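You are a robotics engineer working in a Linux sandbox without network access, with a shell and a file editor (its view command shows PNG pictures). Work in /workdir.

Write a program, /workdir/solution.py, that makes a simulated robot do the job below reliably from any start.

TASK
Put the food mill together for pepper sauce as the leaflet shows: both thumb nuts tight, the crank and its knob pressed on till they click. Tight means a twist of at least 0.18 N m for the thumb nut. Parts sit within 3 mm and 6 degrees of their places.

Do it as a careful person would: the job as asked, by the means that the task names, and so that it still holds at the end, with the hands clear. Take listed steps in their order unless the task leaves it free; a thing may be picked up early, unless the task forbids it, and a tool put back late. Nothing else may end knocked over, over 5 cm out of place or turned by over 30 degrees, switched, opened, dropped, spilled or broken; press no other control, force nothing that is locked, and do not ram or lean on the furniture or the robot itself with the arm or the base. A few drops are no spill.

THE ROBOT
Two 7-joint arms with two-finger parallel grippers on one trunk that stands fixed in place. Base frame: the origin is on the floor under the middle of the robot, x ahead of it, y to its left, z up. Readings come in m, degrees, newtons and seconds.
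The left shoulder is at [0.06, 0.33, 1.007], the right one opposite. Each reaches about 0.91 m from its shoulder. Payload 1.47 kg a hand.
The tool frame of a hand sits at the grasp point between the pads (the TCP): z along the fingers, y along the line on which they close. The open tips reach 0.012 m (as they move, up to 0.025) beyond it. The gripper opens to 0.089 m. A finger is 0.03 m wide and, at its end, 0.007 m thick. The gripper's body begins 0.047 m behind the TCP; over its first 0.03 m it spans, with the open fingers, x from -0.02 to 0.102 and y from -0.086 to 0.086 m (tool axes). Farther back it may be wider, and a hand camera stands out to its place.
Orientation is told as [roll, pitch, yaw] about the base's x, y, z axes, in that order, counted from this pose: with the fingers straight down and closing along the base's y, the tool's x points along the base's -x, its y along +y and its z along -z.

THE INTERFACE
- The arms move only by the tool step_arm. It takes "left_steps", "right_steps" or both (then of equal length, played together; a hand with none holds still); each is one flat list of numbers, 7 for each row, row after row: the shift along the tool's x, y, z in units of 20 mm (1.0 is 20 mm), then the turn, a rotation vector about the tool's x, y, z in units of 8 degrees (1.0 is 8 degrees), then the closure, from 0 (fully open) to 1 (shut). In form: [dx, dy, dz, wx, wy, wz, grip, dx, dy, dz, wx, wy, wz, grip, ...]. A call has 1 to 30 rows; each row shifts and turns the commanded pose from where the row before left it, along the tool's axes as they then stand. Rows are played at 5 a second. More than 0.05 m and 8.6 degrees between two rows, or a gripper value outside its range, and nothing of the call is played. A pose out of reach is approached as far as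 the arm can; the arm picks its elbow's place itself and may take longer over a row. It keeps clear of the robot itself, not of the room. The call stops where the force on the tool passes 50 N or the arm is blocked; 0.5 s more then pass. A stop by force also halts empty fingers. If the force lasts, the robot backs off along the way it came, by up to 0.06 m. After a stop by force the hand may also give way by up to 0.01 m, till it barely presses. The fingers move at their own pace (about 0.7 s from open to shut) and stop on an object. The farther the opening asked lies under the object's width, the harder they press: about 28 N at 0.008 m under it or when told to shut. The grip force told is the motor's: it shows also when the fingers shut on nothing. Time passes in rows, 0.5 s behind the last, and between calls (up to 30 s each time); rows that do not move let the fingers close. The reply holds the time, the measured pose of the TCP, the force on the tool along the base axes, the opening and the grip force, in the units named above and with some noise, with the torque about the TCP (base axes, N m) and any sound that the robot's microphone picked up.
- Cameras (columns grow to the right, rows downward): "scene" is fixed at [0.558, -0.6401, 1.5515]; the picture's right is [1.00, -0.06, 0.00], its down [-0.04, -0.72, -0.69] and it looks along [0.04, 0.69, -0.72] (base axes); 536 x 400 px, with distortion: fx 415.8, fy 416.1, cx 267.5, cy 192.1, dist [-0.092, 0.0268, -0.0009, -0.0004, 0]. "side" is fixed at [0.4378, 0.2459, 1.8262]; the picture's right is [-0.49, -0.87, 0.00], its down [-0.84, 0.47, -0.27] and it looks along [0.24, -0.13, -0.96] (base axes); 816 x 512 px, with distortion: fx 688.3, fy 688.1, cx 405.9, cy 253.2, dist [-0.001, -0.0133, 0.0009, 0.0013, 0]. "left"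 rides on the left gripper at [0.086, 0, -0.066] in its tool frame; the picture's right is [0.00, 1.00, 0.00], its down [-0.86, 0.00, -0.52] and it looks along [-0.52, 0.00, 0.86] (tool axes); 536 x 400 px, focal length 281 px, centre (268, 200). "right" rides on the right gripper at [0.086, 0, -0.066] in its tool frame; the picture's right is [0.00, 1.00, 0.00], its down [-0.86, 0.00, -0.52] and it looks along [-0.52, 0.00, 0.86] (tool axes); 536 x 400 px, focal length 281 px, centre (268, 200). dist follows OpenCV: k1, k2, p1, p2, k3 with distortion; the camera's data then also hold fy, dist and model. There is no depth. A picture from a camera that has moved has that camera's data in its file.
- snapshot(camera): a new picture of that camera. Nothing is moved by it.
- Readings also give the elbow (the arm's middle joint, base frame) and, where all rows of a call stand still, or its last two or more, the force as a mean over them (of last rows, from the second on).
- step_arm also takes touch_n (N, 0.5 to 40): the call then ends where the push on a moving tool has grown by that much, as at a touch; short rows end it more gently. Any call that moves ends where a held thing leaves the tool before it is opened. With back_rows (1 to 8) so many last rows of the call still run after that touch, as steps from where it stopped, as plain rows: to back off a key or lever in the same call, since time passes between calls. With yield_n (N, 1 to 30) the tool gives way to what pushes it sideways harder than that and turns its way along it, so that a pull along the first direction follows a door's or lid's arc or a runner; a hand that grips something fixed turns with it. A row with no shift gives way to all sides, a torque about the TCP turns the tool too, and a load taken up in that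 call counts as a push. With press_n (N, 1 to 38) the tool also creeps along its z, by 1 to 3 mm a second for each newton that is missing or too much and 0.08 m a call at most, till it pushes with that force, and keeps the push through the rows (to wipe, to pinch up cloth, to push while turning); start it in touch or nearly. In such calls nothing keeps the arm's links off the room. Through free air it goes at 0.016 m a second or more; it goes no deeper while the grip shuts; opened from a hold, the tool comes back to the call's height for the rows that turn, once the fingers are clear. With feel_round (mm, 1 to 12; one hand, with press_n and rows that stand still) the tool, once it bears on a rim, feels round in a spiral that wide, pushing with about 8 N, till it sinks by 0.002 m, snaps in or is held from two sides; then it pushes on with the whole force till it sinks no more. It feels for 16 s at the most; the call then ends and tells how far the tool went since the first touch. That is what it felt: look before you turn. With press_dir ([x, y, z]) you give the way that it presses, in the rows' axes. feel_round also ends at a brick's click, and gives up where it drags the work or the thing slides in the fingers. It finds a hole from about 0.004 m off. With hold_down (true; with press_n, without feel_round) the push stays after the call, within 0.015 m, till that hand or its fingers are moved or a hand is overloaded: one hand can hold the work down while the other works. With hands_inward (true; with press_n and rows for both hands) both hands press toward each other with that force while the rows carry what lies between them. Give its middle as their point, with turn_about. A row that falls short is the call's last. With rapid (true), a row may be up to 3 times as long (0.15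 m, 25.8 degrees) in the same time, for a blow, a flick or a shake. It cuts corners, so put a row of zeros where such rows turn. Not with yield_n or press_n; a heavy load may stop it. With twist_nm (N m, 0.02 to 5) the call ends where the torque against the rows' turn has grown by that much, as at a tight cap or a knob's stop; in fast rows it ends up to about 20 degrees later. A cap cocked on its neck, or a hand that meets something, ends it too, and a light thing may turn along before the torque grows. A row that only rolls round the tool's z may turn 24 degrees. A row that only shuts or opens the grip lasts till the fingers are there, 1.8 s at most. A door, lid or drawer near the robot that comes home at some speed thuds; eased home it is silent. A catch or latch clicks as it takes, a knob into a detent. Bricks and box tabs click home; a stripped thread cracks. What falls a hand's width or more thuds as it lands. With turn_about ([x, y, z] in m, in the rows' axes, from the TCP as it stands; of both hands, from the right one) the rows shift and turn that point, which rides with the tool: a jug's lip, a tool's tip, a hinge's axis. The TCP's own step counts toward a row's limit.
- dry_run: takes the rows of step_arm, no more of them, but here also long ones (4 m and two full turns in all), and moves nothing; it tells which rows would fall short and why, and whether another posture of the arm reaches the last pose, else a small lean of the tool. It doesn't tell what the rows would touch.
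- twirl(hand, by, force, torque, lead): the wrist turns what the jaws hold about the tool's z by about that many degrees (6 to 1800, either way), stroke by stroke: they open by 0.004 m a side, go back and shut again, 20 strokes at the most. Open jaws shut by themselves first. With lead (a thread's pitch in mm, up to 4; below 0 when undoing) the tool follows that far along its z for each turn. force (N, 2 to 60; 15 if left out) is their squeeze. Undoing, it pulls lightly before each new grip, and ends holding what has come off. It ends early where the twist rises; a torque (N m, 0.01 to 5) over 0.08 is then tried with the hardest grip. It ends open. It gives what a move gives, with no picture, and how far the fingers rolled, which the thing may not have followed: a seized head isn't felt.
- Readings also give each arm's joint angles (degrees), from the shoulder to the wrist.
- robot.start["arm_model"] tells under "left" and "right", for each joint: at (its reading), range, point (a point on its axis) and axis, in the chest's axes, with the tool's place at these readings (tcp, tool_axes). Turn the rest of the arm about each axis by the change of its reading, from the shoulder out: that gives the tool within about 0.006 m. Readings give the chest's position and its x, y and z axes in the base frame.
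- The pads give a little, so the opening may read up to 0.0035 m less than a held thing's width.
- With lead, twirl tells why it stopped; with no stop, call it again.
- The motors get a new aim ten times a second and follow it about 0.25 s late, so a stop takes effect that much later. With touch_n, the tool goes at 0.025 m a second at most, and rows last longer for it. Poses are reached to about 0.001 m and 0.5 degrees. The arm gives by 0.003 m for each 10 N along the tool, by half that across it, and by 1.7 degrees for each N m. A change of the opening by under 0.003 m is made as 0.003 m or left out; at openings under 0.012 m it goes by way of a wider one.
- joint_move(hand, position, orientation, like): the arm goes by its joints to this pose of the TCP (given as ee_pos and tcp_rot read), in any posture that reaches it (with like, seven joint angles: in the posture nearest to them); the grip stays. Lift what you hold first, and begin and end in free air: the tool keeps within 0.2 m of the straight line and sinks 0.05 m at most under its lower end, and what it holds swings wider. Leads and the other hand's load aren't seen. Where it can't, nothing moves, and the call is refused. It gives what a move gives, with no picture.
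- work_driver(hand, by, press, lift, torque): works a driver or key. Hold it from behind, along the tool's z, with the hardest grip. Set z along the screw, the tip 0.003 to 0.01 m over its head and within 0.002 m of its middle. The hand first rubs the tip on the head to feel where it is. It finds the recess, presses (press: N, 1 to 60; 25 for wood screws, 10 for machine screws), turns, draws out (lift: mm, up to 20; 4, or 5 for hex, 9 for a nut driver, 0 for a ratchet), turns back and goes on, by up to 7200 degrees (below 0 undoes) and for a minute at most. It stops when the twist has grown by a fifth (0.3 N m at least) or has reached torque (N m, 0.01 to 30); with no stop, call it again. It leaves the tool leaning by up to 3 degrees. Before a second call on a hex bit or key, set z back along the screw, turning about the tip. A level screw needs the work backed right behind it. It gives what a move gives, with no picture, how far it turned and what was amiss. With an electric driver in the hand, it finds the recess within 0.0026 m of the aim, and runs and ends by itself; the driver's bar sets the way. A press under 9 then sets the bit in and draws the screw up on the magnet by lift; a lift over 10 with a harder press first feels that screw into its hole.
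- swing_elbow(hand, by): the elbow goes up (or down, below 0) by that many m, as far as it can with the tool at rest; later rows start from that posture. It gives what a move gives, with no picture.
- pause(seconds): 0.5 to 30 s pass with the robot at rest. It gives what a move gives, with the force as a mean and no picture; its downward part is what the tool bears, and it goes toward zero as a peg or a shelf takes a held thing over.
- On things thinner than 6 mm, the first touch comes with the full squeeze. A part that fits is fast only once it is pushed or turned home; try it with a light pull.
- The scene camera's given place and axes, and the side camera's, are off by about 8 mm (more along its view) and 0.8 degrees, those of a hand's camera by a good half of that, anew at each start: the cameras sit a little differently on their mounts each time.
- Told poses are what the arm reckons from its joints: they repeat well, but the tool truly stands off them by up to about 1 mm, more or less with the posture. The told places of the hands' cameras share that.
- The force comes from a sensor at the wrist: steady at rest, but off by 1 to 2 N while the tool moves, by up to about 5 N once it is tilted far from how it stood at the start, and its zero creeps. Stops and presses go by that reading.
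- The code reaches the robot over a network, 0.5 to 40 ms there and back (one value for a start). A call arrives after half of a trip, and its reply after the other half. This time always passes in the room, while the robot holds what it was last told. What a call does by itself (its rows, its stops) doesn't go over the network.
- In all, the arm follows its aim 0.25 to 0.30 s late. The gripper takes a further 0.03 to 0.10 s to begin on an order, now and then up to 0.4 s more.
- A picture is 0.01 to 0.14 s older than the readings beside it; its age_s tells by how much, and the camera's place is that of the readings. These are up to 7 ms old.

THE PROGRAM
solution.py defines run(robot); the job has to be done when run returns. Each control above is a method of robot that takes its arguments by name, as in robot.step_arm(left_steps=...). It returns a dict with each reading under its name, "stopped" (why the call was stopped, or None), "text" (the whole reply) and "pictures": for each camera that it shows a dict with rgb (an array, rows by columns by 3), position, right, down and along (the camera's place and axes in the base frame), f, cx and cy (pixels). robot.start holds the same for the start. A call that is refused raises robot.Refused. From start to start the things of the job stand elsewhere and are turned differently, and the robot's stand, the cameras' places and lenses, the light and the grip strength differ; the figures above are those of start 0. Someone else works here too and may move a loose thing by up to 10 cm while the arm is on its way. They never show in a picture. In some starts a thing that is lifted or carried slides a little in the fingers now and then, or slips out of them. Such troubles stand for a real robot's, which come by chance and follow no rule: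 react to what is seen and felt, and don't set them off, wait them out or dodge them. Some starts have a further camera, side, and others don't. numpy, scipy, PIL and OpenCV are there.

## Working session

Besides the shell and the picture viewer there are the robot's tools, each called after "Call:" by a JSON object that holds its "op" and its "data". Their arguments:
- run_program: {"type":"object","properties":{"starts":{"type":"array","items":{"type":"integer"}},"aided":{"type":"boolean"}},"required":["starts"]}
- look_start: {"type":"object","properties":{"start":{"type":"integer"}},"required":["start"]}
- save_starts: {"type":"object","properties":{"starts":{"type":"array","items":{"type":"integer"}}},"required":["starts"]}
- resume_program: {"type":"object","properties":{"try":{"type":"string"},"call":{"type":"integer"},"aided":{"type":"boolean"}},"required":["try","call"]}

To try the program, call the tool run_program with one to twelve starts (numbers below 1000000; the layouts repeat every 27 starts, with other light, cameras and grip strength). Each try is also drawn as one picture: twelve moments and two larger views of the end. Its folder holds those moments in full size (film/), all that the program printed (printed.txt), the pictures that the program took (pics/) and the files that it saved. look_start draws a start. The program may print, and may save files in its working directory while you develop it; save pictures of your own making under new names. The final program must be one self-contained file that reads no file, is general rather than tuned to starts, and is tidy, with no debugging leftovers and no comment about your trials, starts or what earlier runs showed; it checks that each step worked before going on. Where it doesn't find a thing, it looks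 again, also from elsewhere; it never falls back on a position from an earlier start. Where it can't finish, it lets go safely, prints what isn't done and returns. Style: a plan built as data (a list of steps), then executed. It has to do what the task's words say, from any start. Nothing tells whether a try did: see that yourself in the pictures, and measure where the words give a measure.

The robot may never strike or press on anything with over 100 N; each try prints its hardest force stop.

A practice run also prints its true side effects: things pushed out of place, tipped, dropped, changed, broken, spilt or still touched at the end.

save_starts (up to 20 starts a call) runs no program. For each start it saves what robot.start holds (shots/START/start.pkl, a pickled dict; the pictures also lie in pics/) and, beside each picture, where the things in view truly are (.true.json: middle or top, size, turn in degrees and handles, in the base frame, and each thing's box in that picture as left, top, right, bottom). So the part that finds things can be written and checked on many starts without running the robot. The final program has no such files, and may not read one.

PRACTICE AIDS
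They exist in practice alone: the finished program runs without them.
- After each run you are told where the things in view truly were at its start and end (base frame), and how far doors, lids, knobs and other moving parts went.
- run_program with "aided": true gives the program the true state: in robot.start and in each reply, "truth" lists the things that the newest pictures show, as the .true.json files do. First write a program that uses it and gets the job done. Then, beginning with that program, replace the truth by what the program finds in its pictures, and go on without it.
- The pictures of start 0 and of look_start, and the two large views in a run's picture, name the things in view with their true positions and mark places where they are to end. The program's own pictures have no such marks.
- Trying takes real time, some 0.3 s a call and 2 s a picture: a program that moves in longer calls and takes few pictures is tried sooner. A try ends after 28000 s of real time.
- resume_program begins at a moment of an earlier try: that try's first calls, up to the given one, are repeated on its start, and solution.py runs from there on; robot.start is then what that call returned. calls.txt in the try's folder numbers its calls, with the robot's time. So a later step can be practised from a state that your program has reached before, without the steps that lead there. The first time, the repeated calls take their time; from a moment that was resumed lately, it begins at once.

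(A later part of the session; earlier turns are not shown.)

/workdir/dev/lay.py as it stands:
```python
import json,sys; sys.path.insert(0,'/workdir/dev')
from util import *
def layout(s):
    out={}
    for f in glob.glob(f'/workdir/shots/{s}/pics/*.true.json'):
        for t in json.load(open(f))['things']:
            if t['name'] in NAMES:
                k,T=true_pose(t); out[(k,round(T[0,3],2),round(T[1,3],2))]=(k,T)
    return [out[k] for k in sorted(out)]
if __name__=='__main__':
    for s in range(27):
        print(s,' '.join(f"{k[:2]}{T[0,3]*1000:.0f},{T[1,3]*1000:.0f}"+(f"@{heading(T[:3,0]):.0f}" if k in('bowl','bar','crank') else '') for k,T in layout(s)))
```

```bash
cd /workdir; cat src/a_geom.py src/b_vision.py
```

```text
"""Put the food mill together: sieve disc, paddle, sleeve, cross bar, thumb nuts, crank, knob.

The parts are found by fitting their outlines to the edges in the hand cameras' pictures.
Lengths are in m and angles in degrees, except that shapes are drawn in mm.
"""
import itertools
from dataclasses import dataclass
from functools import lru_cache

import cv2
import numpy as np
from numpy.linalg import inv, norm
from scipy.spatial.transform import Rotation

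MM = 1e-3
UP = np.array([0.0, 0.0, 1.0])


# ---------------------------------------------------------------- geometry

def unit(v):
    return v / np.maximum(norm(v, axis=-1, keepdims=True), 1e-12)


def wrap(angle, period=360.0):
    return (angle + period / 2) % period - period / 2


def heading(v):
    return np.degrees(np.arctan2(v[1], v[0]))


def shift(p):
    pose = np.eye(4)
    pose[:3, 3] = p
    return pose


def spin(rotvec):
    pose = np.eye(4)
    pose[:3, :3] = cv2.Rodrigues(np.radians(np.asarray(rotvec, float)))[0]
    return pose


def yaw(angle):
    return spin(UP * angle)


def raised(pose, height):
    return shift(UP * height) @ pose


def about(point, motion):
    """The motion, carried out round a point rather than round the origin."""
    return shift(point) @ motion @ shift(-np.asarray(point))


def apply(pose, points):
    return np.asarray(points) @ pose[:3, :3].T + pose[:3, 3]


def rotvec(pose):
    return Rotation.from_matrix(pose[:3, :3]).as_rotvec(degrees=True)


def lean(pose):
    """Angle between a pose's z axis and the vertical."""
    return np.degrees(np.arccos(np.clip(pose[2, 2], -1, 1)))


def apart(a, b):
    return norm(a[:3, 3] - b[:3, 3])


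def angle_between(a, b):
    return norm(rotvec(inv(a) @ b))


def lattice(*spans):
    """All points of a grid, each axis given as (first, last, step)."""
    axes = [np.arange(first, last + step / 2, step) for first, last, step in spans]
    return np.stack(np.meshgrid(*axes), -1).reshape(-1, len(spans))


def between(a, b, step, turn):
    """Poses on the straight way from a to b, at most step and turn apart; the last one is b."""
    w = rotvec(inv(a) @ b)
    n = int(max(apart(a, b) / step, norm(w) / turn)) + 1
    return [shift((b - a)[:3, 3] * i / n) @ a @ spin(w * i / n) for i in range(1, n + 1)]


# ---------------------------------------------------------------- shapes
# A solid is a stack of rings of points, in mm.

def lathe(profile, x=0.0, sides=32):
    a = np.arange(sides) * 2 * np.pi / sides
    return np.array([np.c_[x + r * np.cos(a), r * np.sin(a), np.full(sides, z)] for r, z in profile])


def capped(rings):
    rings = np.array(rings, float)
    ends = np.broadcast_to(rings[[0, -1]].mean(1, keepdims=True), rings[:2].shape)
    return np.concatenate([ends[:1], rings, ends[1:]])


def box(x0, x1, y0, y1, z0, z1):
    return capped([[(x0, y0, z), (x1, y0, z), (x1, y1, z), (x0, y1, z)] for z in (z0, z1)])


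def peg(radius, z0, z1, bevel, x=0.0):
    return lathe([(0, z0), (radius, z0), (radius, z1 - bevel), (radius - bevel, z1), (0, z1)], x, 24)


def plate(half, y0, y1, z0, z1, corner):
    arc = np.radians([0, 30, 60, 90])
    side = [(half, z0)] + [(half + corner * (np.cos(a) - 1), z1 + corner * (np.sin(a) - 1)) for a in arc]
    outline = side + [(-x, z) for x, z in side[::-1]]
    return capped([[(x, y, z) for x, z in outline] for y in (y0, y1)])


class Shape:
    """Solids as one mesh, which tells the edges that show from a given eye point."""

    def __init__(self, *solids):
        quads, edges, neighbours, count = [], [], [], 0
        for solid in solids:
            here = np.asarray(solid) * MM
            ahead = np.roll(here, -1, 1)
            grid = np.stack([here[:-1], ahead[:-1], ahead[1:], here[1:]], 2)
            q = grid.reshape(-1, 4, 3)
            index = count + np.arange(len(q)).reshape(grid.shape[:2])
            count += len(q)
            quads.append(q if np.sum(self._area(q) * q.mean(1)) > 0 else q[:, ::-1])
            edges += [np.stack(pair, 2).reshape(-1, 2, 3)
                      for pair in ((here[1:-1], ahead[1:-1]), (here[:-1], here[1:]))]
            neighbours += [np.stack(pair, 2).reshape(-1, 2)
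                           for pair in ((index[:-1], index[1:]), (index, np.roll(index, 1, 1)))]
        self.quads, self.edges, self.neighbours = map(np.concatenate, (quads, edges, neighbours))
        self.normals, self.middles = unit(self._area(self.quads)), self.quads.mean(1)
        self.sharp = self.normals[self.neighbours].prod(1).sum(1) < 0.8
        self.lengths = norm(self.edges[:, 1] - self.edges[:, 0], axis=1)
        self.corners = np.unique(self.quads.reshape(-1, 3), axis=0)

    @staticmethod
    def _area(quads):
        return np.cross(quads[:, 2] - quads[:, 0], quads[:, 3] - quads[:, 1]) / 2

    def _facing(self, eye):
        return np.sum(self.normals * (eye - self.middles), 1) > 0

    def outline(self, eye, spacing):
        """Evenly spaced points on the visible silhouettes and creases, with the edges' directions."""
        facing = self._facing(eye)[self.neighbours]
        shown = np.flatnonzero((facing[:, 0] != facing[:, 1]) | (self.sharp & facing[:, 0]))
        run = np.cumsum(self.lengths[shown])
        at = np.arange(spacing / 2, run[-1], spacing)
        i = np.searchsorted(run, at)
        ends = self.edges[shown[i]]
        along = unit(ends[:, 1] - ends[:, 0])
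        points = ends[:, 1] - along * (run[i] - at)[:, None]
        seen = ~self.hides(eye, points)
        return points[seen], along[seen]

    def hides(self, eye, points):
        """Which of the points lie behind this shape."""
        q = self.quads[self._facing(eye)] - eye
        triangles = np.concatenate([q[:, :3], q[:, [0, 2, 3]]])
        sides = np.cross(triangles[:, [1, 2, 0]], triangles[:, [2, 0, 1]])
        volume = np.sum(sides[:, 0] * triangles[:, 0], 1)
        real = np.abs(volume) > 1e-13
        sides = (sides[real] / volume[real, None, None]).astype(np.float32)
        a, b, c = (sides[:, k] @ (points - eye).T.astype(np.float32) for k in range(3))
        return np.any((a > -1e-5) & (b > -1e-5) & (c > -1e-5) & (a + b + c > 1.006), 0)

    @lru_cache(maxsize=None)
    def skin(self, spacing):
        """Points that cover the surface, about spacing apart."""
        points = []
        for a, b, c, d in self.quads:
            u = np.linspace(0, 1, int(max(norm(b - a), norm(c - d)) / spacing) + 2)[:, None, None]
            v = np.linspace(0, 1, int(max(norm(d - a), norm(c - b)) / spacing) + 2)[None, :, None]
            points.append(((a + (b - a) * u) * (1 - v) + (d + (c - d) * u) * v).reshape(-1, 3))
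        points = np.concatenate(points)
        return points[np.unique(np.round(points / spacing), axis=0, return_index=True)[1]]


STUD_X, CRANK_PIN_X = 96.3, 63.8


def bowl_shape():
    wall = lathe([(44, 57.3), (54.5, 57.3), (84, 129), (87.1, 129), (87.1, 129.8), (82.4, 129.8),
                  (52.3, 59.3), (44, 59.3), (44, 57.3)], sides=64)
    solids = [wall, box(-12.2, 12.2, 99.5, 183.6, 115, 126)]
    for side in (1, -1):
        solids += [box(side * 84.7, side * 110, -13, 13, 127.5, 130.8), peg(2.6, 129, 149.5, 1, side * STUD_X)]
    leg = capped([lathe([(3.4, z)], x, 12)[0] for x, z in ((100, 7), (88.2, 69), (73, 88))])
    foot = lathe([(0, 0), (5.7, 0), (7.7, 2.5), (7.7, 8.5), (5, 14), (0, 14)], 100, 12)
    return Shape(*solids, *(apply(yaw(a), s) for a in (45, 135, 225, 315) for s in (leg, foot)))


def paddle_shape():
    section = np.array([(10, 0, 0), (47.9, 0, 0), (47.9, 0, 2), (10, 0, 2)])
    blades = [capped([apply(yaw(start + 84.3 * u), section + UP * 17.6 * u) for u in np.linspace(0, 1, 9)])
              for start in (0, 120, 240)]
    return Shape(lathe([(0, 0), (11, 0), (11, 45.3), (5, 45.3), (5, 116.5), (3.5, 118), (0, 118)], sides=24), *blades)


def bar_shape():
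    holes = [lathe([(0, -0.01), (3.5, -0.01), (3.5, 9.81), (0, 9.81)], x, 24) for x in (STUD_X, -STUD_X)]
    boss = lathe([(5.7, 1), (12, 1), (12, 17), (5.7, 17), (5.7, 1)])
    return Shape(box(-109.8, 109.8, -12.9, 12.9, 0, 9.8), boss, *holes)


@dataclass(frozen=True)
class Kind:
    """What a part looks like and where it is gripped. Its origin is on its axis, at its foot."""
    shape: Shape
    width: float = 0.0              # across the place of the grip
    band: tuple = None              # heights over its foot between which it has that width
    low: float = 0.0                # height over its foot down to which the fingers go
    repeat: int = 0                 # turn after which it looks the same; 0 if it is round
    tint: tuple = None              # how its red, green and blue differ from grey
    tumbles: tuple = ()             # other ways to lie: how far it is tipped over, and toward which of its sides
    azimuths: range = range(0, 360, 15)     # of the grip, round its axis
    offsets: tuple = (0.0,)                 # of the grip, along its x axis

    @property
    def height(self):
        return self.shape.corners[:, 2].max()

    def extent(self, pose):
        """Heights of its lowest and its highest point."""
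        heights = apply(pose, self.shape.corners)[:, 2]
        return heights.min(), heights.max()

    def period(self, pose):
        """Turn about the vertical after which it looks the same; 0 if it always does."""
        return self.repeat if abs(pose[2, 2]) > 0.95 else 360

    def alike(self, pose):
        """Poses in which it looks the same as in this one."""
        return [pose @ yaw(turn) for turn in range(0, 360, self.repeat or 15)]


BOWL = Kind(bowl_shape(), repeat=360)
DISC = Kind(Shape(lathe([(0, 0), (50.9, 0), (50.9, 2.6), (0, 2.6)], sides=48), peg(5, 1, 23, 1.5)),
            width=0.010, band=(0.005, 0.0215), low=0.0055)
PADDLE = Kind(paddle_shape(), width=0.010, band=(0.050, 0.116), low=0.085, repeat=120, tumbles=((110, -5),))
SLEEVE = Kind(Shape(lathe([(6.5, 1.5), (8, 0), (10.5, 0), (10.5, 22), (6.5, 22), (6.5, 1.5)])),
              width=0.021, band=(0, 0.022), low=0.004, tint=(-0.6, -0.2, 0.8), tumbles=((90, 0), (180, 0)))
BAR = Kind(bar_shape(), width=0.026, band=(0, 0.0098), low=0.002, repeat=180,
           azimuths=range(0, 360, 180), offsets=tuple(x * MM for x in range(-72, 73, 12)))
NUT = Kind(Shape(lathe([(3, 1.5), (4.5, 0), (7.5, 0), (7.5, 4.8), (13.15, 4.8), (13.15, 15.9), (3, 15.9), (3, 1.5)])),
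           width=0.0265, band=(0.0048, 0.0159), low=0.003, tint=(0.55, 0.25, -0.8),
           tumbles=((38, 0), (90, 0), (180, 0)))
CRANK = Kind(Shape(peg(11.5, 0, 22.8, 1.5), box(8, 72.2, -6.3, 6.3, 0, 4.7), peg(4, 1, 22.6, 1, CRANK_PIN_X)),
             width=0.023, band=(0.0065, 0.0213), low=0.007, repeat=360, tumbles=((90, 86), (90, -86), (180, 0)))
KNOB = Kind(Shape(lathe([(0, 0), (12.4, 0), (12.4, 21.6), (14.4, 27), (12, 35.8), (3, 38.7), (0, 38.7)])),
            width=0.029, band=(0.025, 0.029), low=0.010, tint=(0.8, -0.35, -0.45), tumbles=((86, 0),))


def tip_reach(opening):
    """How far the finger tips lie beyond the TCP: their links swing forward as they shut."""
    return np.sqrt(0.055 ** 2 - (opening / 2 - 0.00894) ** 2) - 0.030


@lru_cache(maxsize=None)
def finger_shape(opening):
    """Pads, backing plates and ribs of both fingers, in the tool frame."""
    y, z = opening / 2 / MM, tip_reach(opening) / MM
    plates = [(14.6, 0.1, 2.25, -37.8, -0.6, 2.45), (15.7, 2.25, 7.2, -39, 0.9, 3.7), (7.7, 6.2, 14.1, -38, -8.55, 3.3)]
    return Shape(*(plate(half, side * (y + y0), side * (y + y1), z + z0, z + z1, corner)
                   for side in (1, -1) for half, y0, y1, z0, z1, corner in plates))


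def finger_cover(opening):
    """The fingers and their links with a margin: what lies behind this counts as hidden."""
    y, z = opening / 2 / MM, tip_reach(opening) / MM
    blocks = [(16.5, -0.8, 8.5, z - 60, z + 1.5), (10, 0, 15.5, z - 70, z - 8), (20, -3, 40, -80, z - 45)]
    return Shape(*(box(-half, half, side * (y + y0), side * (y + y1), z0, z1)
                   for side in (1, -1) for half, y0, y1, z0, z1 in blocks))


@lru_cache(maxsize=None)
def hand_skin(opening):
    """Points on the whole gripper, in the tool frame: fingers, knuckles, body and camera."""
    y, z, knuckle = opening / 2 / MM, tip_reach(opening) / MM, 54 + 0.4 * opening / MM
    pairs = [(15, y + 2, y + 7, z - 40, z - 0.5), (8, y + 7, y + 14, z - 40, z - 9),
             (14, y + 2, y + 33, z - 70, z - 40), (14, 20, knuckle, -90, z - 58)]
    fingers = [box(-half, half, side * y0, side * y1, z0, z1) for side in (1, -1) for half, y0, y1, z0, z1 in pairs]
    body = [box(-28, 28, -51, 51, -95, -44), box(-38, 38, -49, 49, -185, -95),
            box(-57, -30, -20, 20, -123, -85), box(30, 110, -13, 13, -130, -64)]
    return np.concatenate([Shape(*fingers).skin(0.006), Shape(*body).skin(0.009)])


WRIST = Shape(box(-50, 50, -125, 125, -300, -185))
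# ---------------------------------------------------------------- seeing

NOMINAL_MOUNT = shift([0.0865, 0, -0.0663]) @ spin([0, -31.14, 0]) @ yaw(90)
EDGE_BINS = 12


class View:
    """A hand camera's picture, with the tool's pose and the opening at which it was taken."""

    def __init__(self, picture, opening, mount):
        told = shift(picture["position"])
        told[:3, :3] = Rotation.from_matrix(np.transpose([picture[k] for k in ("right", "down", "along")])).as_matrix()
        self.tool = told @ inv(NOMINAL_MOUNT)
        self.camera = self.tool @ mount
        self.opening, self.fingers = opening, (finger_cover(opening), self.tool)
        self.focal, self.centre = picture["f"], np.array([picture["cx"], picture["cy"]]) - 0.5
        self.image = cv2.GaussianBlur(np.asarray(picture["rgb"], np.float32), (0, 0), 0.6)
        self.size = np.array(self.image.shape[1::-1])
        self._edge_maps = {}

    def pixels(self, points):
        local = apply(inv(self.camera), points)
        return local[..., :2] / np.maximum(local[..., 2:], 1e-3) * self.focal + self.centre

    def shows(self, points, others=()):
        """Which points lie in the picture and are not hidden by others (shape, pose)."""
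        uv = self.pixels(points)
        seen = np.all((uv > 4) & (uv < self.size - 5), axis=1)
        for shape, pose in others:
            if seen.any():
                back = inv(pose)
                seen[seen] = ~shape.hides(apply(back, self.camera[:3, 3]), apply(back, points[seen]))
        return seen

    def sample(self, uv):
        uv = uv.astype(np.float32)
        return cv2.remap(self.image, uv[..., 0], uv[..., 1], cv2.INTER_CUBIC, borderMode=cv2.BORDER_REPLICATE)

    def nearest_edges(self, uv, normals, reach):
        """For each pixel: the offset along its normal to the likeliest edge, and that edge's weight (0 to 1)."""
        offsets = np.arange(-reach - 1, reach + 1.01, 0.5)
        line = uv[:, None] + offsets[None, :, None] * normals[:, None]
        sideways = (normals[:, ::-1] * [1, -1])[:, None]
        before, on, after = (self.sample(line + k * sideways) for k in (-1, 0, 1))
        profile = (before + on + after) / 3
        across = norm(profile[:, 2:] - profile[:, :-2], axis=2)
        along = norm(after - before, axis=2)[:, 2:-2] / 2
        a, b, c, offsets = across[:, :-2], across[:, 1:-1], across[:, 2:], offsets[2:-2]
        peak = (b >= a) & (b > c) & (b > 2 * along)
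        best = np.argmax(peak * np.sqrt(b) * np.exp(-(offsets / reach) ** 2), 1)
        a, b, c, peak = (x[np.arange(len(best)), best] for x in (a, b, c, peak))
        fine = peak * 0.25 * (a - c) / np.minimum(a - 2 * b + c, -1e-6)
        return offsets[best] + fine, peak * np.clip((b - 4) / 8, 0, 1)

    def edge_map(self, tolerance):
        """By direction and pixel: how surely an edge of that direction lies within tolerance pixels."""
        if tolerance not in self._edge_maps:
            gx, gy = (cv2.Sobel(self.image, -1, *order, scale=1 / 8) for order in ((1, 0), (0, 1)))
            xx, yy, xy = (gx * gx).sum(2), (gy * gy).sum(2), (gx * gy).sum(2)
            strength = np.sqrt(xx + yy)
            sure = np.clip((strength - 4) / 8, 0, 1) * (strength > 0.7 * cv2.dilate(strength, np.ones((3, 3))))
            direction = np.degrees(np.arctan2(2 * xy, xx - yy)) / 2 + 90
            disc = cv2.getStructuringElement(cv2.MORPH_ELLIPSE, (2 * tolerance + 1,) * 2)
            layers = [sure * (np.abs(wrap(direction - k * 180 / EDGE_BINS, 180)) < 16) for k in range(EDGE_BINS)]
            widened = [cv2.blur(cv2.dilate(layer, disc), (3, 3)) for layer in layers]
            self._edge_maps[tolerance] = np.array(widened, np.float16)
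        return self._edge_maps[tolerance]

    def covered(self, things):
        """Mask of the pixels that these things (shape, pose) cover, and of the picture's border."""
        mask = np.ones(self.image.shape[:2], np.uint8)
        mask[1:-1, 1:-1] = 0
        for shape, pose in things:
            quads = apply(pose, shape.quads)
            in_front = ((quads - self.camera[:3, 3]) @ self.camera[:3, 2]).min(1) > 0.005
            for quad in np.round(self.pixels(quads[in_front])).astype(np.int32):
                cv2.fillConvexPoly(mask, quad, 1)
        return cv2.dilate(mask, np.ones((3, 3))) > 0

    def rate(self, points, directions, offsets, hidden, tolerance):
        """For each offset: the share of the outline, shifted by it, that meets edges of the right direction."""
        edges, scores = self.edge_map(tolerance), np.zeros(len(offsets))
        alive = np.arange(len(offsets))
        for every in (max(len(points) // 12, 1), 1):
            placed = points[::every] + offsets[alive, None]
            uv = self.pixels(placed)
            d = self.pixels(placed + MM * directions[::every]) - uv
            layer = np.round(np.arctan2(d[..., 1], d[..., 0]) * EDGE_BINS / np.pi).astype(int) % EDGE_BINS
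            u, v = np.moveaxis(np.clip(np.round(uv), 0, self.size - 1).astype(int), -1, 0)
            scores[alive] = np.where(hidden[v, u], 0.25, edges[layer, v, u]).mean(1, dtype=float)
            alive = alive[scores[alive] >= min(0.4, 0.7 * scores.max())]
        return scores

    def has_tint(self, points, tint):
        """Whether a fair share of these points differ from the picture's colour in the way given."""
        colours = self.sample(self.pixels(points)[None])[0] / np.median(self.image[::8, ::8], (0, 1))
        chroma = colours / np.maximum(colours.mean(1, keepdims=True), 1e-6) - 1
        return np.mean((norm(chroma, axis=1) > 0.12) & (unit(chroma) @ unit(np.array(tint)) > 0.85)) > 0.3


@dataclass
class Match:
    pose: np.ndarray = None
    quality: float = 0.0    # share of the visible outline that lies on edges
    shown: float = 0.0      # share of the outline that is visible
    length: float = 0.0     # of the visible outline

    @property
    def support(self):
        """By how much more of the outline lies on edges than off them."""
        return (2 * self.quality - 1) * self.length


def fit(shape, pose, view, slack, others=(), reaches=(4, 3, 2, 1.5), axes=np.eye(4)):
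    """Move a shape from pose until its outline lies on the picture's edges.

    slack is how far it is expected to move: mm along, then degrees about, the x, y and z of axes.
    """
    slack = np.asarray(slack, float)
    free, basis, state, start = slack > 0, axes[:3, :3], np.zeros(6), pose
    stiffness = np.diag(1 / slack[free] ** 2)
    for reach in reaches:
        eye = apply(inv(pose), view.camera[:3, 3])
        spacing = 3 * norm(eye - shape.middles.mean(0)) / view.focal
        points, directions = shape.outline(eye, spacing)
        points, directions = apply(pose, points), directions @ pose[:3, :3].T
        margin = np.cross(directions, points - view.camera[:3, 3]) * 2 / view.focal
        seen = view.shows(np.r_[points + margin, points - margin], others).reshape(2, -1).all(0)
        if seen.sum() < 8:
            return Match(pose)
        points, directions = points[seen], directions[seen]
        uv = view.pixels(points)
        normals = unit(view.pixels(points + 0.1 * MM * directions) - uv)[:, ::-1] * [1, -1]
        gaps, weights = view.nearest_edges(uv, normals, reach)
        moves = [MM * axis for axis in basis.T] + [np.radians(np.cross(axis, points - pose[:3, 3])) for axis in basis.T]
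        slopes = np.stack([100 * np.sum((view.pixels(points + move / 100) - uv) * normals, 1) for move in moves], 1)
        slopes, step = slopes[:, free], np.zeros(free.sum())
        for scale in np.geomspace(1.5 * reach, reach / 2.5, 5):
            weighted = slopes.T * weights / (1 + ((gaps - slopes @ step) / scale) ** 2) ** 2
            step = np.linalg.solve(weighted @ slopes + stiffness, weighted @ gaps - stiffness @ state[free])
        state[free] += step
        pose = shift(basis @ state[:3] * MM) @ about(start[:3, 3], spin(basis @ state[3:])) @ start
    return Match(pose, np.mean(weights * (np.abs(gaps - slopes @ step) < 1)), seen.mean(), seen.sum() * spacing)


def camera_mount(view):
    """Where the camera truly sits on the tool, told by where the fingers show in its picture."""
    fingers = finger_shape(view.opening)
    points, directions = fingers.outline(apply(inv(view.tool), view.camera[:3, 3]), 4 * MM)
    offsets = lattice((-14, 14, 1), (-14, 14, 1), (-27, 27, 1.5)) * MM @ view.camera[:3, :3].T
    scores = view.rate(apply(view.tool, points), directions @ view.tool[:3, :3].T, offsets, view.covered([]), 2)
    matches = [fit(fingers, shift(offsets[i]) @ view.tool, view, (9, 9, 9, 1, 1, 1), reaches=(4, 3, 2, 2, 1.5, 1.5))
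               for i in np.argsort(-scores)[:6]]
    best = max(matches, key=lambda match: match.quality)
    return Match(inv(best.pose) @ view.camera, best.quality)


def search(shape, rests, places, view, others, count, spacing):
    """The likeliest poses of a shape that lies in one of rests (poses at the origin) at one of places.

    spacing is that of the points on its outline; poses that differ by less count as one.
    """
    hidden, found = view.covered(others), []
    for rest in rests:
        points, directions = shape.outline(apply(inv(rest), view.camera[:3, 3] - places.mean(0)), spacing)
        scores = view.rate(apply(rest, points), directions @ rest[:3, :3].T, places, hidden, 3)
        found += [(scores[i], shift(places[i]) @ rest) for i in np.argsort(-scores)[:40] if scores[i] > 0.3]
    picked = []
    for _, pose in sorted(found, key=lambda item: -item[0]):
        if len(picked) == count:
            break
        if all(apart(pose, other) > 2 * spacing or angle_between(pose, other) > 20 for other in picked):
            picked.append(pose)
    return picked
```

```bash
cd /workdir; cat src/c_arm.py src/d_scene.py
```

```text
# ---------------------------------------------------------------- moving

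FULL_OPENING = 0.0888
TOOL_AT_ZERO = np.diag([-1.0, 1, -1, 1])
ELBOW_UP = [0, 10, 0, 100, 0, 60, 0]
UPPER_ARM, FOREARM, WRIST_OFFSET, WRIST_TO_TCP = 0.2977, 0.3511, 0.076, 0.2468


class Trouble(Exception):
    """Something didn't go as it should."""


class DeadEnd(Trouble):
    """Trouble that another attempt won't mend."""


def attitude(azimuth, tilt):
    """Fingers down and leaning toward azimuth by tilt, with the camera on that side."""
    return yaw(azimuth) @ spin([0, -tilt, 0]) @ np.diag([1.0, -1, -1, 1])


def tilt_of(tool):
    return np.degrees(np.arctan2(tool[2, 0], -tool[2, 2]))


class Arm:
    """One arm with its gripper and camera, and the part that it holds."""

    def __init__(self, robot, side):
        self.robot, self.side = robot, side
        self.shoulder = np.add(robot.start["chest position"], robot.start["arm_model"][side]["point"][0])
        self.home = shift(self.shoulder * [1, 1.25, 1] + [0.44, 0, 0.03]) @ attitude(0, 10)
        self.mount = None
        self.closure = 0.0
        self.load, self.load_in_tool = None, None
        self._read(robot.start)
        self.aim = self.pose

    @property
    def pace(self):
        """Length of a row in free air."""
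        return 0.02 if self.load else 0.035

    def _read(self, reply):
        pose = shift(reply[f"{self.side}_ee_pos"])
        pose[:3, :3] = Rotation.from_euler("xyz", reply[f"{self.side}_tcp_rot"], degrees=True).as_matrix()
        self.pose = pose @ TOOL_AT_ZERO
        self.opening = reply[f"{self.side}_width"]
        self.force = np.array(reply[f"{self.side}_wrist_force"])
        self.twist = reply[f"{self.side}_moment"][2]
        self.stopped = reply["stopped"]
        heard = " ".join(line for line in reply["text"].splitlines() if line.startswith("heard"))
        self.heard_click = "snap" in heard or "click" in heard
        if self.stopped:
            self.aim = self.pose
        if self.load:
            self._check_load()

    def _check_load(self):
        part = self.load
        part.pose = self.pose @ self.load_in_tool
        if self.opening < 0.7 * part.kind.width:
            self.load = None
            part.lose()
            raise Trouble(f"the {part.name} slipped out of the fingers")

    def strain(self, pose):
        """How awkward a pose of the tool is for this arm; infinite if it is out of reach."""
        x, y, z = (self.shoulder - pose[:3, 3]) @ pose[:3, :3]
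        out, up = np.hypot(x, y) - WRIST_OFFSET, -z - WRIST_TO_TCP
        stretch, roll = np.hypot(out, up), abs(heading([-x, y]))
        if not 0.2 < stretch < UPPER_ARM + FOREARM - 0.004 or roll > 135:
            return np.inf
        to_elbow = np.degrees(np.arccos((FOREARM ** 2 + stretch ** 2 - UPPER_ARM ** 2) / (2 * FOREARM * stretch)))
        if heading([up, out]) - to_elbow < 25:      # the wrist would straighten and flip over
            return np.inf
        return (roll / 70) ** 2 + max(stretch - 0.615, 0) / 0.015

    def unfold(self):
        """Go to the home pose by the joints, elbow up."""
        angles = Rotation.from_matrix((self.home @ TOOL_AT_ZERO)[:3, :3]).as_euler("xyz", degrees=True)
        self._read(self.robot.joint_move(hand=self.side, position=self.home[:3, 3].tolist(),
                                         orientation=angles.tolist(), like=ELBOW_UP))
        self.aim = self.pose

    def follow(self, poses, **options):
        """Play one row for each pose, going on from the last aim. Tells whether the call was stopped."""
        rows = []
        for pose in poses:
            step = inv(self.aim) @ pose
            move, turn = np.round(step[:3, 3], 4), np.round(rotvec(step), 2)
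            self.aim = self.aim @ shift(move) @ spin(turn)
            rows.append([*(move / 0.02), *(turn / 8), self.closure])
        for first in range(0, len(rows), 30):
            steps = {f"{self.side}_steps": np.ravel(rows[first:first + 30]).tolist()}
            self._read(self.robot.step_arm(**steps, **options))
            if self.stopped:
                return True
        return False

    def move(self, *goals, within=0.002):
        """Go through free air by way of these poses, and make sure of the last one."""
        for _ in range(3):
            self.aim = self.pose
            way = [pose for a, b in zip((self.pose, *goals), goals) for pose in between(a, b, self.pace, 8)]
            if self.follow(way + [goals[-1]]):
                raise Trouble(f"the {self.side} arm was stopped: {self.stopped}")
            goals = goals[-1:]
            if apart(self.pose, goals[0]) < within and angle_between(self.pose, goals[0]) < 1:
                return
        if apart(self.pose, goals[0]) > 0.005 or angle_between(self.pose, goals[0]) > 3:
            raise Trouble(f"the {self.side} arm doesn't reach its aim")

    def feel(self, *goals, force):
        """Go slowly by way of these poses until something pushes back. Tells whether it did."""
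        self.aim = self.pose
        way = [pose for a, b in zip((self.pose, *goals), goals) for pose in between(a, b, 0.004, 2)]
        return self.follow(way, touch_n=force)

    def set_opening(self, opening):
        closure = float(np.clip(1 - opening / FULL_OPENING, 0, 1))
        if closure != self.closure:
            self.closure = closure
            self.follow([self.aim])

    def look(self):
        """Take a picture. The first one also tells how the camera sits on the tool."""
        picture = self.robot.snapshot(camera=self.side)["pictures"][self.side]
        if self.mount is None:
            mount = camera_mount(View(picture, self.opening, NOMINAL_MOUNT))
            if mount.quality < 0.4:
                raise Trouble(f"the {self.side} camera doesn't show its fingers clearly")
            self.mount = mount.pose
        return View(picture, self.opening, self.mount)
# ---------------------------------------------------------------- where the parts are

TABLE = 0.74
AREA_X, AREA_Y = (0.50, 0.92), (-0.45, 0.53)    # the mill's share of the table
TABLE_Y = (-0.80, 0.80)
CLUTTER = 0.09                  # height allowed for other people's things beside that share
FOUND, TRACKED = 0.55, 0.4      # least quality of a match: anywhere on the table, and where it is expected


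@dataclass(eq=False)
class Part:
    name: str
    kind: Kind
    pose: np.ndarray = None     # None while its place isn't known
    fitted: bool = False        # it belongs to the mill and moves with the bowl
    clicked: bool = False
    strayed: bool = False       # it may lie anywhere, and any way up
    last_seen: tuple = (np.mean(AREA_X), np.mean(AREA_Y))

    def lose(self):
        self.last_seen, self.pose, self.fitted, self.strayed = tuple(self.pose[:2, 3]), None, False, True


def on_table(kind, pose):
    return raised(pose, TABLE - kind.extent(pose)[0])


class Relief:
    """The heights of some parts over the table, widened sideways by a margin."""
    CELL = 0.002
    CORNER, SIZE = np.array([0.2, -0.9]), np.array([500, 900])

    def __init__(self, parts, margin, clutter=CLUTTER):
        heights = np.full(self.SIZE, TABLE + clutter, np.float32)
        heights[:, slice(*self._cells(np.c_[AREA_X, AREA_Y])[1])] = TABLE
        for part in parts:
            points = apply(part.pose, part.kind.shape.skin(0.003))
            np.maximum.at(heights, self._cells(points), points[:, 2])
        across = 2 * round(margin / self.CELL) + 1
        self.heights = cv2.dilate(heights, cv2.getStructuringElement(cv2.MORPH_ELLIPSE, (across, across)))

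    def _cells(self, points):
        return tuple(np.clip((points[:, :2] - self.CORNER) / self.CELL, 0, self.SIZE - 1).astype(int).T)

    def clearance(self, points):
        """How far the points could sink before one of them meets something; below 0 if one has."""
        return np.min(points[:, 2] - self.heights[self._cells(points)])


class Scene:
    """The parts, and what the pictures tell of their poses."""

    def __init__(self, kinds):
        self.parts = {name: Part(name, kind) for name, kind in kinds.items()}
        self.bowl = self.parts["bowl"]
        self.bowl.fitted = True

    def known(self, but=None):
        return [part for part in self.parts.values() if part.pose is not None and part is not but]

    def top(self, but=None):
        """Height of the highest thing on the table."""
        return max([TABLE + BOWL.height, *(part.kind.extent(part.pose)[1] for part in self.known(but))])

    def others(self, part, view):
        return [view.fingers] + [(other.kind.shape, other.pose) for other in self.known(but=part)]

    def share_shown(self, part, view):
        """How much of a part's outline a picture shows if the part is where it is thought to be."""
        points, _ = part.kind.shape.outline(apply(inv(part.pose), view.camera[:3, 3]), 3 * MM)
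        return view.shows(apply(part.pose, points), self.others(part, view)).mean()

    def _could_be(self, part, view, pose):
        """Whether what lies at a pose has the part's colour, and isn't its twin."""
        if any(other.kind is part.kind and apart(other.pose, pose) < 0.02 for other in self.known(but=part)):
            return False
        if part.kind.tint is None:
            return True
        points = apply(pose, part.kind.shape.skin(0.003))
        points = points[view.shows(points, self.others(part, view))]
        return len(points) > 0 and view.has_tint(points, part.kind.tint)

    def _near(self, part, view, guess, turns, slack, axes=np.eye(4)):
        """The best match near a guess, shifted along the x and y of axes and turned about their z."""
        shape, others = part.kind.shape, self.others(part, view)
        step = 2 * apart(guess, view.camera) / view.focal
        places = guess[:3, 3] + lattice((-0.012, 0.012, step), (-0.012, 0.012, step), (0, 0, 1)) @ axes[:3, :3].T
        rests = [spin(axes[:3, 2] * turn) @ shift(-guess[:3, 3]) @ guess for turn in turns]
        spacing = np.ptp(shape.corners, axis=0).max() / 60 + MM
        guesses = [guess, *search(shape, rests, places, view, [view.fingers], 2, spacing)]
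        matches = [fit(shape, pose, view, slack, others, axes=axes) for pose in guesses]
        return max((match for match in matches if match.shown > 0.1), default=Match(),
                   key=lambda match: match.quality + 0.07 * (match is matches[0]))

    def _level(self, part, view, guess, span):
        """The best match near a guess and at its height, turned by up to span either way."""
        turning = part.kind.period(guess) > 0
        turns = np.arange(-span, span + 1, 3) if turning else [0]
        return self._near(part, view, guess, turns, (5, 5, 0.2, 0, 0, 5 * turning))

    def _anywhere(self, part, views):
        """The best match on all the table that these pictures show."""
        kind, finds = part.kind, []
        size = np.ptp(kind.shape.corners, axis=0).max()
        for view, (tipped, side) in itertools.product(views, [(0, 0), *(kind.tumbles if part.strayed else ())]):
            lying = raised(on_table(kind, spin([0, tipped, 0]) @ yaw(-side)), -TABLE)
            period, others = kind.period(lying), self.others(part, view)
            step = 3.3 * (view.camera[2, 3] - TABLE) / view.focal
            places = lattice((*AREA_X, step), (*(TABLE_Y if part.strayed else AREA_Y), step), (TABLE, TABLE, 1))
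            rests = [yaw(turn) @ lying for turn in np.arange(0, max(period, 1), min(0.9 / size, 15))]
            for guess in search(kind.shape, rests, places[view.shows(places)], view, others, 6, size / 12):
                match = fit(kind.shape, guess, view, (8, 8, 0.2, 0, 0, 8 * (period > 0)), others)
                if match.shown > 0.5 and self._could_be(part, view, match.pose):
                    finds.append((match, view))
        if not finds:
            return Match()
        match, view = max(finds, key=lambda find: find[0].support)
        return self._level(part, view, match.pose, kind.repeat / 2 or 9)

    @staticmethod
    def _accept(part, match, least):
        if match.quality >= least:
            part.pose = match.pose
        return match.quality >= least

    def spot(self, part, views):
        """Search the whole table for a part. Tells whether it was found."""
        return self._accept(part, self._anywhere(part, views), FOUND)

    def track_loose(self, part, view):
        """Correct the pose of a part on the table. Tells whether it is still about there."""
        match = self._level(part, view, part.pose, part.kind.repeat / 2 or 24)
        if part.strayed:
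            other = self._anywhere(part, [view])
            if other.quality >= FOUND and other.support > 1.1 * match.support:
                match = other
                match.pose = min(part.kind.alike(other.pose), key=lambda pose: angle_between(pose, part.pose))
        return self._accept(part, match, TRACKED)

    def review(self, view):
        """Follow up the loose parts that a picture should show, and that have been moved."""
        for part in self.known():
            if not part.fitted and self.share_shown(part, view) > 0.8:
                if self._level(part, view, part.pose, 3).quality < TRACKED:
                    self.spot(part, [view])

    def track_fitted(self, part, view):
        """Correct the pose of a part on the mill. Tells whether it shows there."""
        match = self._level(part, view, part.pose, 9)
        return match.quality > 0 and apart(match.pose, part.pose) < 0.007 and self._accept(part, match, TRACKED)

    def track_held(self, arm, view):
        """Correct how a part lies in the fingers, where it can slide and swing between the pads."""
        part, axes = arm.load, np.eye(4)
        guess = view.tool @ arm.load_in_tool
        across = unit(np.cross(view.tool[:3, 1], guess[:3, 2]))
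        axes[:3, :3] = np.c_[np.cross(across, view.tool[:3, 1]), across, view.tool[:3, 1]]
        match = self._near(part, view, guess, range(-9, 10, 3), (3, 3, 0.3, 2 * (part.kind.repeat > 0), 0, 2), axes)
        if not self._accept(part, match, TRACKED):
            raise Trouble(f"the {part.name} doesn't show between the fingers")
        arm.load_in_tool = inv(arm.pose) @ part.pose

    def _move_mill(self, match, least):
        before = self.bowl.pose
        if not self._accept(self.bowl, match, least):
            return False
        for part in self.known(but=self.bowl):
            if part.fitted:
                part.pose = self.bowl.pose @ inv(before) @ part.pose
        return True

    def track_mill(self, view):
        """Correct the pose of the bowl and of all that is fitted to it. False if the picture shows that it is gone."""
        if self.share_shown(self.bowl, view) < 0.25:
            return True
        return self._move_mill(self._level(self.bowl, view, on_table(BOWL, self.bowl.pose), 6), TRACKED)

    def spot_mill(self, view):
        """Search the whole table for the bowl with all that is fitted to it. Tells whether it was found."""
        bare = Scene({"bowl": BOWL})
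        return self._move_mill(bare._anywhere(bare.bowl, [view]), FOUND)
```

```bash
cd /workdir; cat src/e_grips.py; cat dev/dbg.py dev/t4.py dev/sub.py
```

```text
# ---------------------------------------------------------------- choosing grips

SPARE = 0.018       # by which the fingers open wider than a part
HEADROOM = 0.015    # under a hand and its load on their way
TILTS = range(0, 41, 5)
TILTS_FOR_TURNING = range(-35, 61, 5)


def placed(kind, tool, floors):
    """Shift the tool, in a part's frame, so that the pads bear on as much of the part as they can.

    The fingers stay over all floors, each given by its upward direction and its height. None if they get no hold.
    """
    axes, tip = tool[:3, :3], tip_reach(kind.width)
    line = np.linspace(*kind.band, 12)[:, None] * UP
    spots = lattice((-0.03, 0.03, MM), (0, 0, 1), (tip - 0.03, tip + 0.02, MM / 2))
    places = line.mean(0) - spots @ axes.T
    on_pad = (line - places[:, None]) @ axes
    depth = np.clip(np.minimum(0.0146 - np.abs(on_pad[..., 0]), tip - on_pad[..., 2]), 0, 0.004)
    for up, height in floors:
        depth[places @ up + np.min(finger_shape(kind.width).corners @ axes.T @ up) < height] = -1
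    best = np.argmax(depth.mean(1) - 0.03 * norm(spots - [0, 0, tip - 0.016], axis=1))
    return shift(places[best] - tool[:3, 3]) @ tool if depth[best].max() > 0.003 else None


@lru_cache(maxsize=None)
def grip(kind, azimuth, tilt, offset=0.0):
    """The tool's pose in the frame of an upright part that it holds."""
    if azimuth or offset:
        return shift([offset, 0, 0]) @ yaw(azimuth) @ grip(kind, 0, tilt)
    return placed(kind, attitude(0, tilt), [(UP, kind.low)])


def poke(azimuth, tilt):
    """The tool's pose when the lowest spot of its shut fingers is at the origin."""
    corners = apply(attitude(azimuth, tilt), finger_shape(0.0).corners)
    return shift(-corners[corners[:, 2] < corners[:, 2].min() + 0.3 * MM].mean(0)) @ attitude(azimuth, tilt)


@dataclass
class Carry:
    cost: float
    arm: Arm
    grip: np.ndarray
    goal: np.ndarray


def cheapest(carries):
    return sorted((carry for carry in carries if carry.cost < np.inf), key=lambda carry: carry.cost)


class Planner:
    """Chooses the arm and the grip for handling a part, within reach and clear of all other parts."""

    def __init__(self, scene, arms, part):
        self.arms, self.part, self.kind = arms, part, part.kind
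        others = scene.known(but=part)
        self.tight, self.roomy, self.wide = Relief(others, 0.004, 0), Relief(others, 0.01), Relief(others, 0.03)
        self.ceiling = scene.top(but=part) + HEADROOM

    def cost(self, arm, tool, opening, foot):
        """Of bringing the tool down to a pose from above; foot is the height of what it carries there."""
        strain = max(arm.strain(tool), arm.strain(raised(tool, max(self.ceiling - foot, 0.02))))
        if strain == np.inf:
            return strain
        hand = apply(tool, np.r_[hand_skin(opening), WRIST.skin(0.02)] if lean(tool) < 139 else hand_skin(opening))
        if self.tight.clearance(hand) < 0:
            return np.inf
        return strain + 2 * (self.roomy.clearance(hand) < 0)

    def grip_cost(self, arm, pose, hold):
        return self.cost(arm, pose @ hold, self.kind.width + SPARE, pose[2, 3])

    def carry(self, start, goal, twist=0):
        """The best way to take the upright part from start to goal and to twist it there, if there is one."""
        kind, options = self.kind, []
        for arm, tilt, offset in itertools.product(self.arms, TILTS, kind.offsets):
            holds = [grip(kind, azimuth, tilt, offset) for azimuth in kind.azimuths]
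            picks = cheapest(Carry(self.grip_cost(arm, start, hold), arm, hold, start) for hold in holds)
            for pick, end in itertools.product(picks if kind.repeat else picks[:1], kind.alike(goal)):
                put = max(self.grip_cost(arm, end @ yaw(-turn), pick.grip) for turn in {0, twist})
                ease = abs(tilt - 15) / 15 + abs(offset) / 0.015 + angle_between(start, end) / 120
                options.append(Carry(pick.cost + put + ease, arm, pick.grip, end))
        return next(iter(cheapest(options)), None)

    def free_poses(self, pose):
        """Poses, the same way up as this one, at which the part has room on the table; the nearest first."""
        places = lattice((0.58, 0.79, 0.03), (-0.36, 0.42, 0.03), (0, 0, 1))
        pose = on_table(self.kind, pose)
        middle = apply(pose, self.kind.shape.skin(0.009)).mean(0) * [1, 1, 0]
        for place in sorted(places, key=lambda place: norm(place - [max(middle[0], 0.67), middle[1], 0])):
            for turn in sorted(range(-180, 180, 15), key=abs) if self.kind.period(pose) else (0,):
                there = shift(place) @ yaw(turn) @ shift(-middle) @ pose
                points = apply(there, self.kind.shape.skin(0.009))
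                if points[:, 0].min() > AREA_X[0] + 0.03 and self.wide.clearance(points) > -MM:
                    yield there

    def set_downs(self, arm, hold, pose):
        """Ways to put the part down on the table, held as given and the same way up as in this pose."""
        for goal in self.free_poses(pose):
            fingers = apply(goal @ hold, finger_shape(self.kind.width).corners)
            goal = raised(goal, max(TABLE + 0.002 - fingers[:, 2].min(), 0))
            cost = self.grip_cost(arm, goal, hold)
            if cost < 4:
                yield Carry(cost, arm, hold, goal)

    def relay(self, goal, twist):
        """A way to take the part to a place on the table from which it can be taken to goal."""
        for pose in self.free_poses(self.part.pose) if self.carry(self.part.pose, self.part.pose) else ():
            first = self.carry(self.part.pose, pose)
            second = first and self.carry(pose, goal, twist)
            if second and second.cost < 5:
                return first
        return None

    def tippings(self, start, angle):
        """Ways to pick the part up from start and to tip it toward upright by an angle, or so nearly that it falls."""
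        kind, options = self.kind, []

        def floor(pose, clear):
            return pose[2, :3], np.min(kind.shape.corners @ pose[2, :3]) + clear

        along = heading(start[:3, 2] if lean(start) < 170 else start[:3, 0])
        for azimuth, turn in itertools.product(along + np.arange(0, 360, 15), {angle, -angle}):
            hinge = (inv(start) @ attitude(azimuth, 0))[:3, 1]
            tipped = attitude(0, turn) @ inv(attitude(azimuth, 0)) @ start
            across = abs(hinge[2]) < 0.05 and (kind is not CRANK or abs(hinge[0]) > 0.99)
            if not across or abs(lean(start) - angle - lean(tipped)) > 4:
                continue
            for tilt in TILTS_FOR_TURNING:
                last_tilt = np.clip(tilt + turn, TILTS_FOR_TURNING[0], TILTS_FOR_TURNING[-1])
                short, tool = abs(tilt + turn - last_tilt), inv(start) @ attitude(azimuth, tilt)
                end = attitude(azimuth, last_tilt) @ inv(tool)
                end[:3, 3] = start[:3, 3]
                floors = [floor(start, 0.002), floor(end, -0.003), (UP, kind.band[0] if kind.repeat else -1)]
                hold = placed(kind, tool, floors) if short <= 25 else None
                for arm in self.arms if hold is not None else ():
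                    options.append(Carry(self.grip_cost(arm, start, hold) + short / 10, arm, hold, end))
        return cheapest(options)

    def righting(self):
        """A way to turn a fallen part a quarter nearer to upright, or else to lay it so that this can be done."""
        start = self.part.pose
        angle = lean(start) if lean(start) < 135 else 90
        for now in (angle, 0):
            for pick in self.tippings(start, now)[:8]:
                for carry in self.set_downs(pick.arm, pick.grip, pick.goal):
                    if now or self.tippings(on_table(self.kind, carry.goal), angle):
                        return carry
        return None

    def strokes(self):
        """Arm, tilt, first azimuth and length of the longest strokes by which the part can be turned clockwise."""
        place, options = shift(self.part.pose[:3, 3]), []
        for arm, tilt in itertools.product(self.arms, TILTS):
            ahead = 15 * round(heading(place[:3, 3] - arm.shoulder) / 15)
            for half in range(0, 121, 15):
                if max(self.grip_cost(arm, place, grip(self.kind, ahead + a, tilt)) for a in (half, -half)) == np.inf:
                    break
                if half >= 30:
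                    options.append((2 * half - 2 * tilt, arm, tilt, ahead + half, 2 * half))
        if not options:
            raise DeadEnd(f"no arm can turn the {self.part.name}")
        return max(options, key=lambda option: option[0])[1:]

    def push(self):
        """The arm, and its tool's pose from the part's top, with which to push on the part."""
        top, options = shift(self.part.pose[:3, 3] + UP * self.kind.height), []
        for arm, tilt, azimuth in itertools.product(self.arms, TILTS, range(-30, 91, 15)):
            cost = self.cost(arm, top @ poke(azimuth, tilt), 0.0, top[2, 3])
            options.append((cost + abs(tilt - 10) / 15 - azimuth / 45, arm, poke(azimuth, tilt)))
        cost, arm, tool = min(options, key=lambda option: option[0])
        if cost == np.inf:
            raise DeadEnd(f"no arm can push on the {self.part.name}")
        return arm, tool


# ======== debugging wrapper (not part of the final program)
import pickle as _pk, time as _tm, traceback as _tb
_N={'food mill bowl':BOWL,'sieve disc':DISC,'mill paddle':PADDLE,'spacer sleeve':SLEEVE,'cross bar':BAR,'thumb nut':NUT,'mill crank':CRANK,'crank knob':KNOB}
_S=dict(t=0,truth=[],log=[],f=None,job=None,n=0,tr=[])
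def _d(*a): _S['f'].write(f"{_S['t']:.0f} "+' '.join(str(x) for x in a)+'\n'); _S['f'].flush()
def _v(x,k=1): return '['+' '.join(f'{y:.{k}f}' for y in x)+']'
def _err(part,pose):
    if pose is None: return ''
    c=part.kind.shape.corners; mid=(c.min(0)+c.max(0))/2
    if part.kind is PADDLE: mid[:2]=0
    p=apply(pose,mid); ts=[t for t in _S['truth'] or [] if _N.get(t['name']) is part.kind]
    if not ts: return f'at{_v(pose[:3,3]*1000,0)} yaw{heading(pose[:3,0]):.0f} lean{lean(pose):.1f}'
    t=min(ts,key=lambda t:norm(p-t['centre']))
    return f"e{_v((p-t['centre'])*1000)}"+(f" a{wrap(heading(pose[:3,0])-t['yaw'],part.kind.repeat):.1f}" if part.kind.repeat else '')+(f" lean{lean(pose):.1f}/{t['tilt']}" if lean(pose)>.8 or t['tilt'] else '')
class _R:
    def __init__(s,r): s.r=r; s.start=r.start; s.Refused=r.Refused
    def __getattr__(s,k):
        def call(**kw):
            r=getattr(s.r,k)(**kw); _S['n']+=1; _S['t']=r.get('time_s',_S['t'])
            if k=='snapshot':
                _S['truth']=r.get('truth'); j=_S['job']; a=j.arms.get(kw['camera']); pic=dict(r['pictures'][kw['camera']])
                _S['log'].append(dict(tag=f"{_S['t']:.0f}s c{_S['n']}",cam=kw['camera'],pic=pic,truth=r.get('truth'),opening=a and a.opening,mount=a and a.mount,pose=a and a.pose,load=a and a.load and (a.load.name,a.load_in_tool),parts={n:(None if p.pose is None else p.pose.copy(),p.fitted) for n,p in j.scene.parts.items()}))
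            else:
                side='left' if 'left_steps' in kw or kw.get('hand')=='left' else 'right'
                ex=[l for l in r['text'].split('\n') if not l.startswith(('left_','right_','chest','time_s')) and 'joints allow' not in l]
                ex=[l.split('; the commanded')[0].replace('the force on the tool changed by as much as was asked','touch').replace('the torque grew by the amount asked','twist')[:200] for l in ex]
                if ex or 'press_n' in kw or 'twist_nm' in kw or 'touch_n' in kw: _d(f"  c{_S['n']}",side[0],{q:v for q,v in kw.items() if q in('press_n','twist_nm','touch_n')},_v(np.array(r[side+'_ee_pos'])*1000),'F',_v(r[side+'_wrist_force']),'Mz',r[side+'_moment'][2],'w',r[side+'_width'],r[side+'_grip_force'],*ex)
            return r
        return call
_best0=Scene._best
def _best(self,part,*a,**k): m=_best0(self,part,*a,**k); _S['m']=(part,m); return m
Scene._best=_best
def _wrap(name):
    f=getattr(Scene,name)
    def g(self,*a,**k):
        t=_tm.process_time(); _S['m']=(self.bowl,Match(None,-1,-1))
        try: return f(self,*a,**k)
        finally: part,m=_S['m']; _d(f"  v{len(_S['log'])-1}",name,part.name,f'q{m.quality:.2f}/{m.shown:.2f}',_err(part,m.pose),f'{_tm.process_time()-t:.1f}s')
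    setattr(Scene,name,g)
for _n in dir(Scene):
    if _n.startswith(('track','spot')): _wrap(_n)
_init0=Job.__init__
def _init(self,robot): _init0(self,robot); _S['job']=self
Job.__init__=_init
_take0=Job.take
def _take(self,part,c): _d('take',part.name,c.arm.side,f'tilt{tilt_of(c.grip):.0f} off{apply(c.grip,[0,0,.017])[0]*1000:.0f} cost{c.cost:.1f}'); return _take0(self,part,c)
Job.take=_take
_print=print
def print(*a):
    _d(f"c{_S['n']}",*a)
    if not a[0].startswith('done'): _S['tr'].append(f"{_S['t']:.0f} "+' '.join(a).strip()[:110])
    j=_S['job']; _S.setdefault('states',{})[_S['n']]=({n:{k:(v.copy() if isinstance(v,np.ndarray) else v) for k,v in vars(p).items() if k!='kind'} for n,p in j.scene.parts.items()},{s:(a.mount,a.closure,a.load and a.load.name,a.load_in_tool) for s,a in j.arms.items()})
_run0=run
def run(robot):
    _S.update(f=open('dbg.txt','w'),log=[],n=_S.get('n0',0),tr=[]); t=_tm.process_time()
    try:
        _run0(_R(robot))
        if robot.start.get('truth'): _pk.dump((robot.start['truth'],robot.snapshot(camera='scene').get('truth')),open('end.pkl','wb'))
    except Exception: _d(_tb.format_exc()); raise
    finally: _pk.dump(_S['log'],open('log.pkl','wb')); _pk.dump(_S.get('states'),open('states.pkl','wb')); _print('\n'.join(_S['tr'][-12:]),f'cpu {_tm.process_time()-t:.0f}s')
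def _resume(folder,call,step):
    parts,arms=_pk.load(open(f'/workdir/runs/{folder}/states.pkl','rb'))[call]; del PLAN[:step]; _S['n0']=call
    def init(self,robot):
        _init(self,robot)
        for n,v in parts.items(): vars(self.scene.parts[n]).update(v)
        for s,(m,c,l,h) in arms.items(): a=self.arms[s]; a.mount,a.closure,a.load,a.load_in_tool=m,c,l and self.scene.parts[l],h
    Job.__init__=init
# offline planner check on all layouts
from lay import *
import types
def job_for(s):
    robot=types.SimpleNamespace(start=pickle.load(open(f'/workdir/shots/{s}/start.pkl','rb'))); j=Job(robot); L=layout(s)
    nuts=sorted([T for k,T in L if k=='nut'],key=lambda p:norm(p[:3,3]-j.arms['left'].shoulder))
    for n,p in j.scene.parts.items(): p.pose=nuts[n=='right nut'] if 'nut' in n else next(T for k,T in L if k in n)
    return j
def d(arm,T): return f"{heading(T[:3,0]):.0f}"
if __name__=='__main__':
  for s in map(int,sys.argv[1:]) if sys.argv[1:] else range(27):
    j=job_for(s); out=[]; t=time.time()
    for st in PLAN[1:-1]:
        part=j.scene.parts[st.arguments[0]]; pl=j.planner(part)
        try:
            if st.action is Job.put:
                seat=st.arguments[1]; goal=j.seat_pose(part,seat,part.pose); c=pl.carry(part.pose,goal,seat.twist); r=''
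                if not c: c=pl.relay(goal,seat.twist); part.pose=c.goal; r=f'RELAY{c.arm.side[0]}'; c=pl.carry(part.pose,goal,seat.twist)
                out.append(f"{r}{c.arm.side[0]}{tilt_of(c.grip):.0f}:{d(c.arm,part.pose@c.grip)}>{d(c.arm,c.goal@c.grip)}"+(f"o{apply(c.grip,[0,0,.017])[0]*1000:.0f}c{c.cost:.0f}" if part.kind is BAR else '')); part.pose=c.goal; part.fitted=True
            elif st.action is Job.tighten: a,t_,az,n=pl.strokes(); out.append(f"[{a.side[0]}{t_},{n}]")
            elif st.action is Job.press: a,T=pl.push(); out.append(f"({a.side[0]}{tilt_of(T):.0f},{d(a,T)})")
        except Trouble as e: out.append('FAIL')
    print(s,*out,f'{time.time()-t:.0f}s')
def sub(f,a,b):
    import glob
    f=glob.glob(f'/workdir/src/{f}_*.py')[0] if len(f)==1 else f
    s=open(f).read(); assert s.count(a)==1,(f,s.count(a),a); open(f,'w').write(s.replace(a,b))
def span(f,a,b,new):
    import glob
    f=glob.glob(f'/workdir/src/{f}_*.py')[0] if len(f)==1 else f
    s=open(f).read(); i=s.index(a); j=s.index(b,i+1) if b else len(s); open(f,'w').write(s[:i]+new+s[j:])
```

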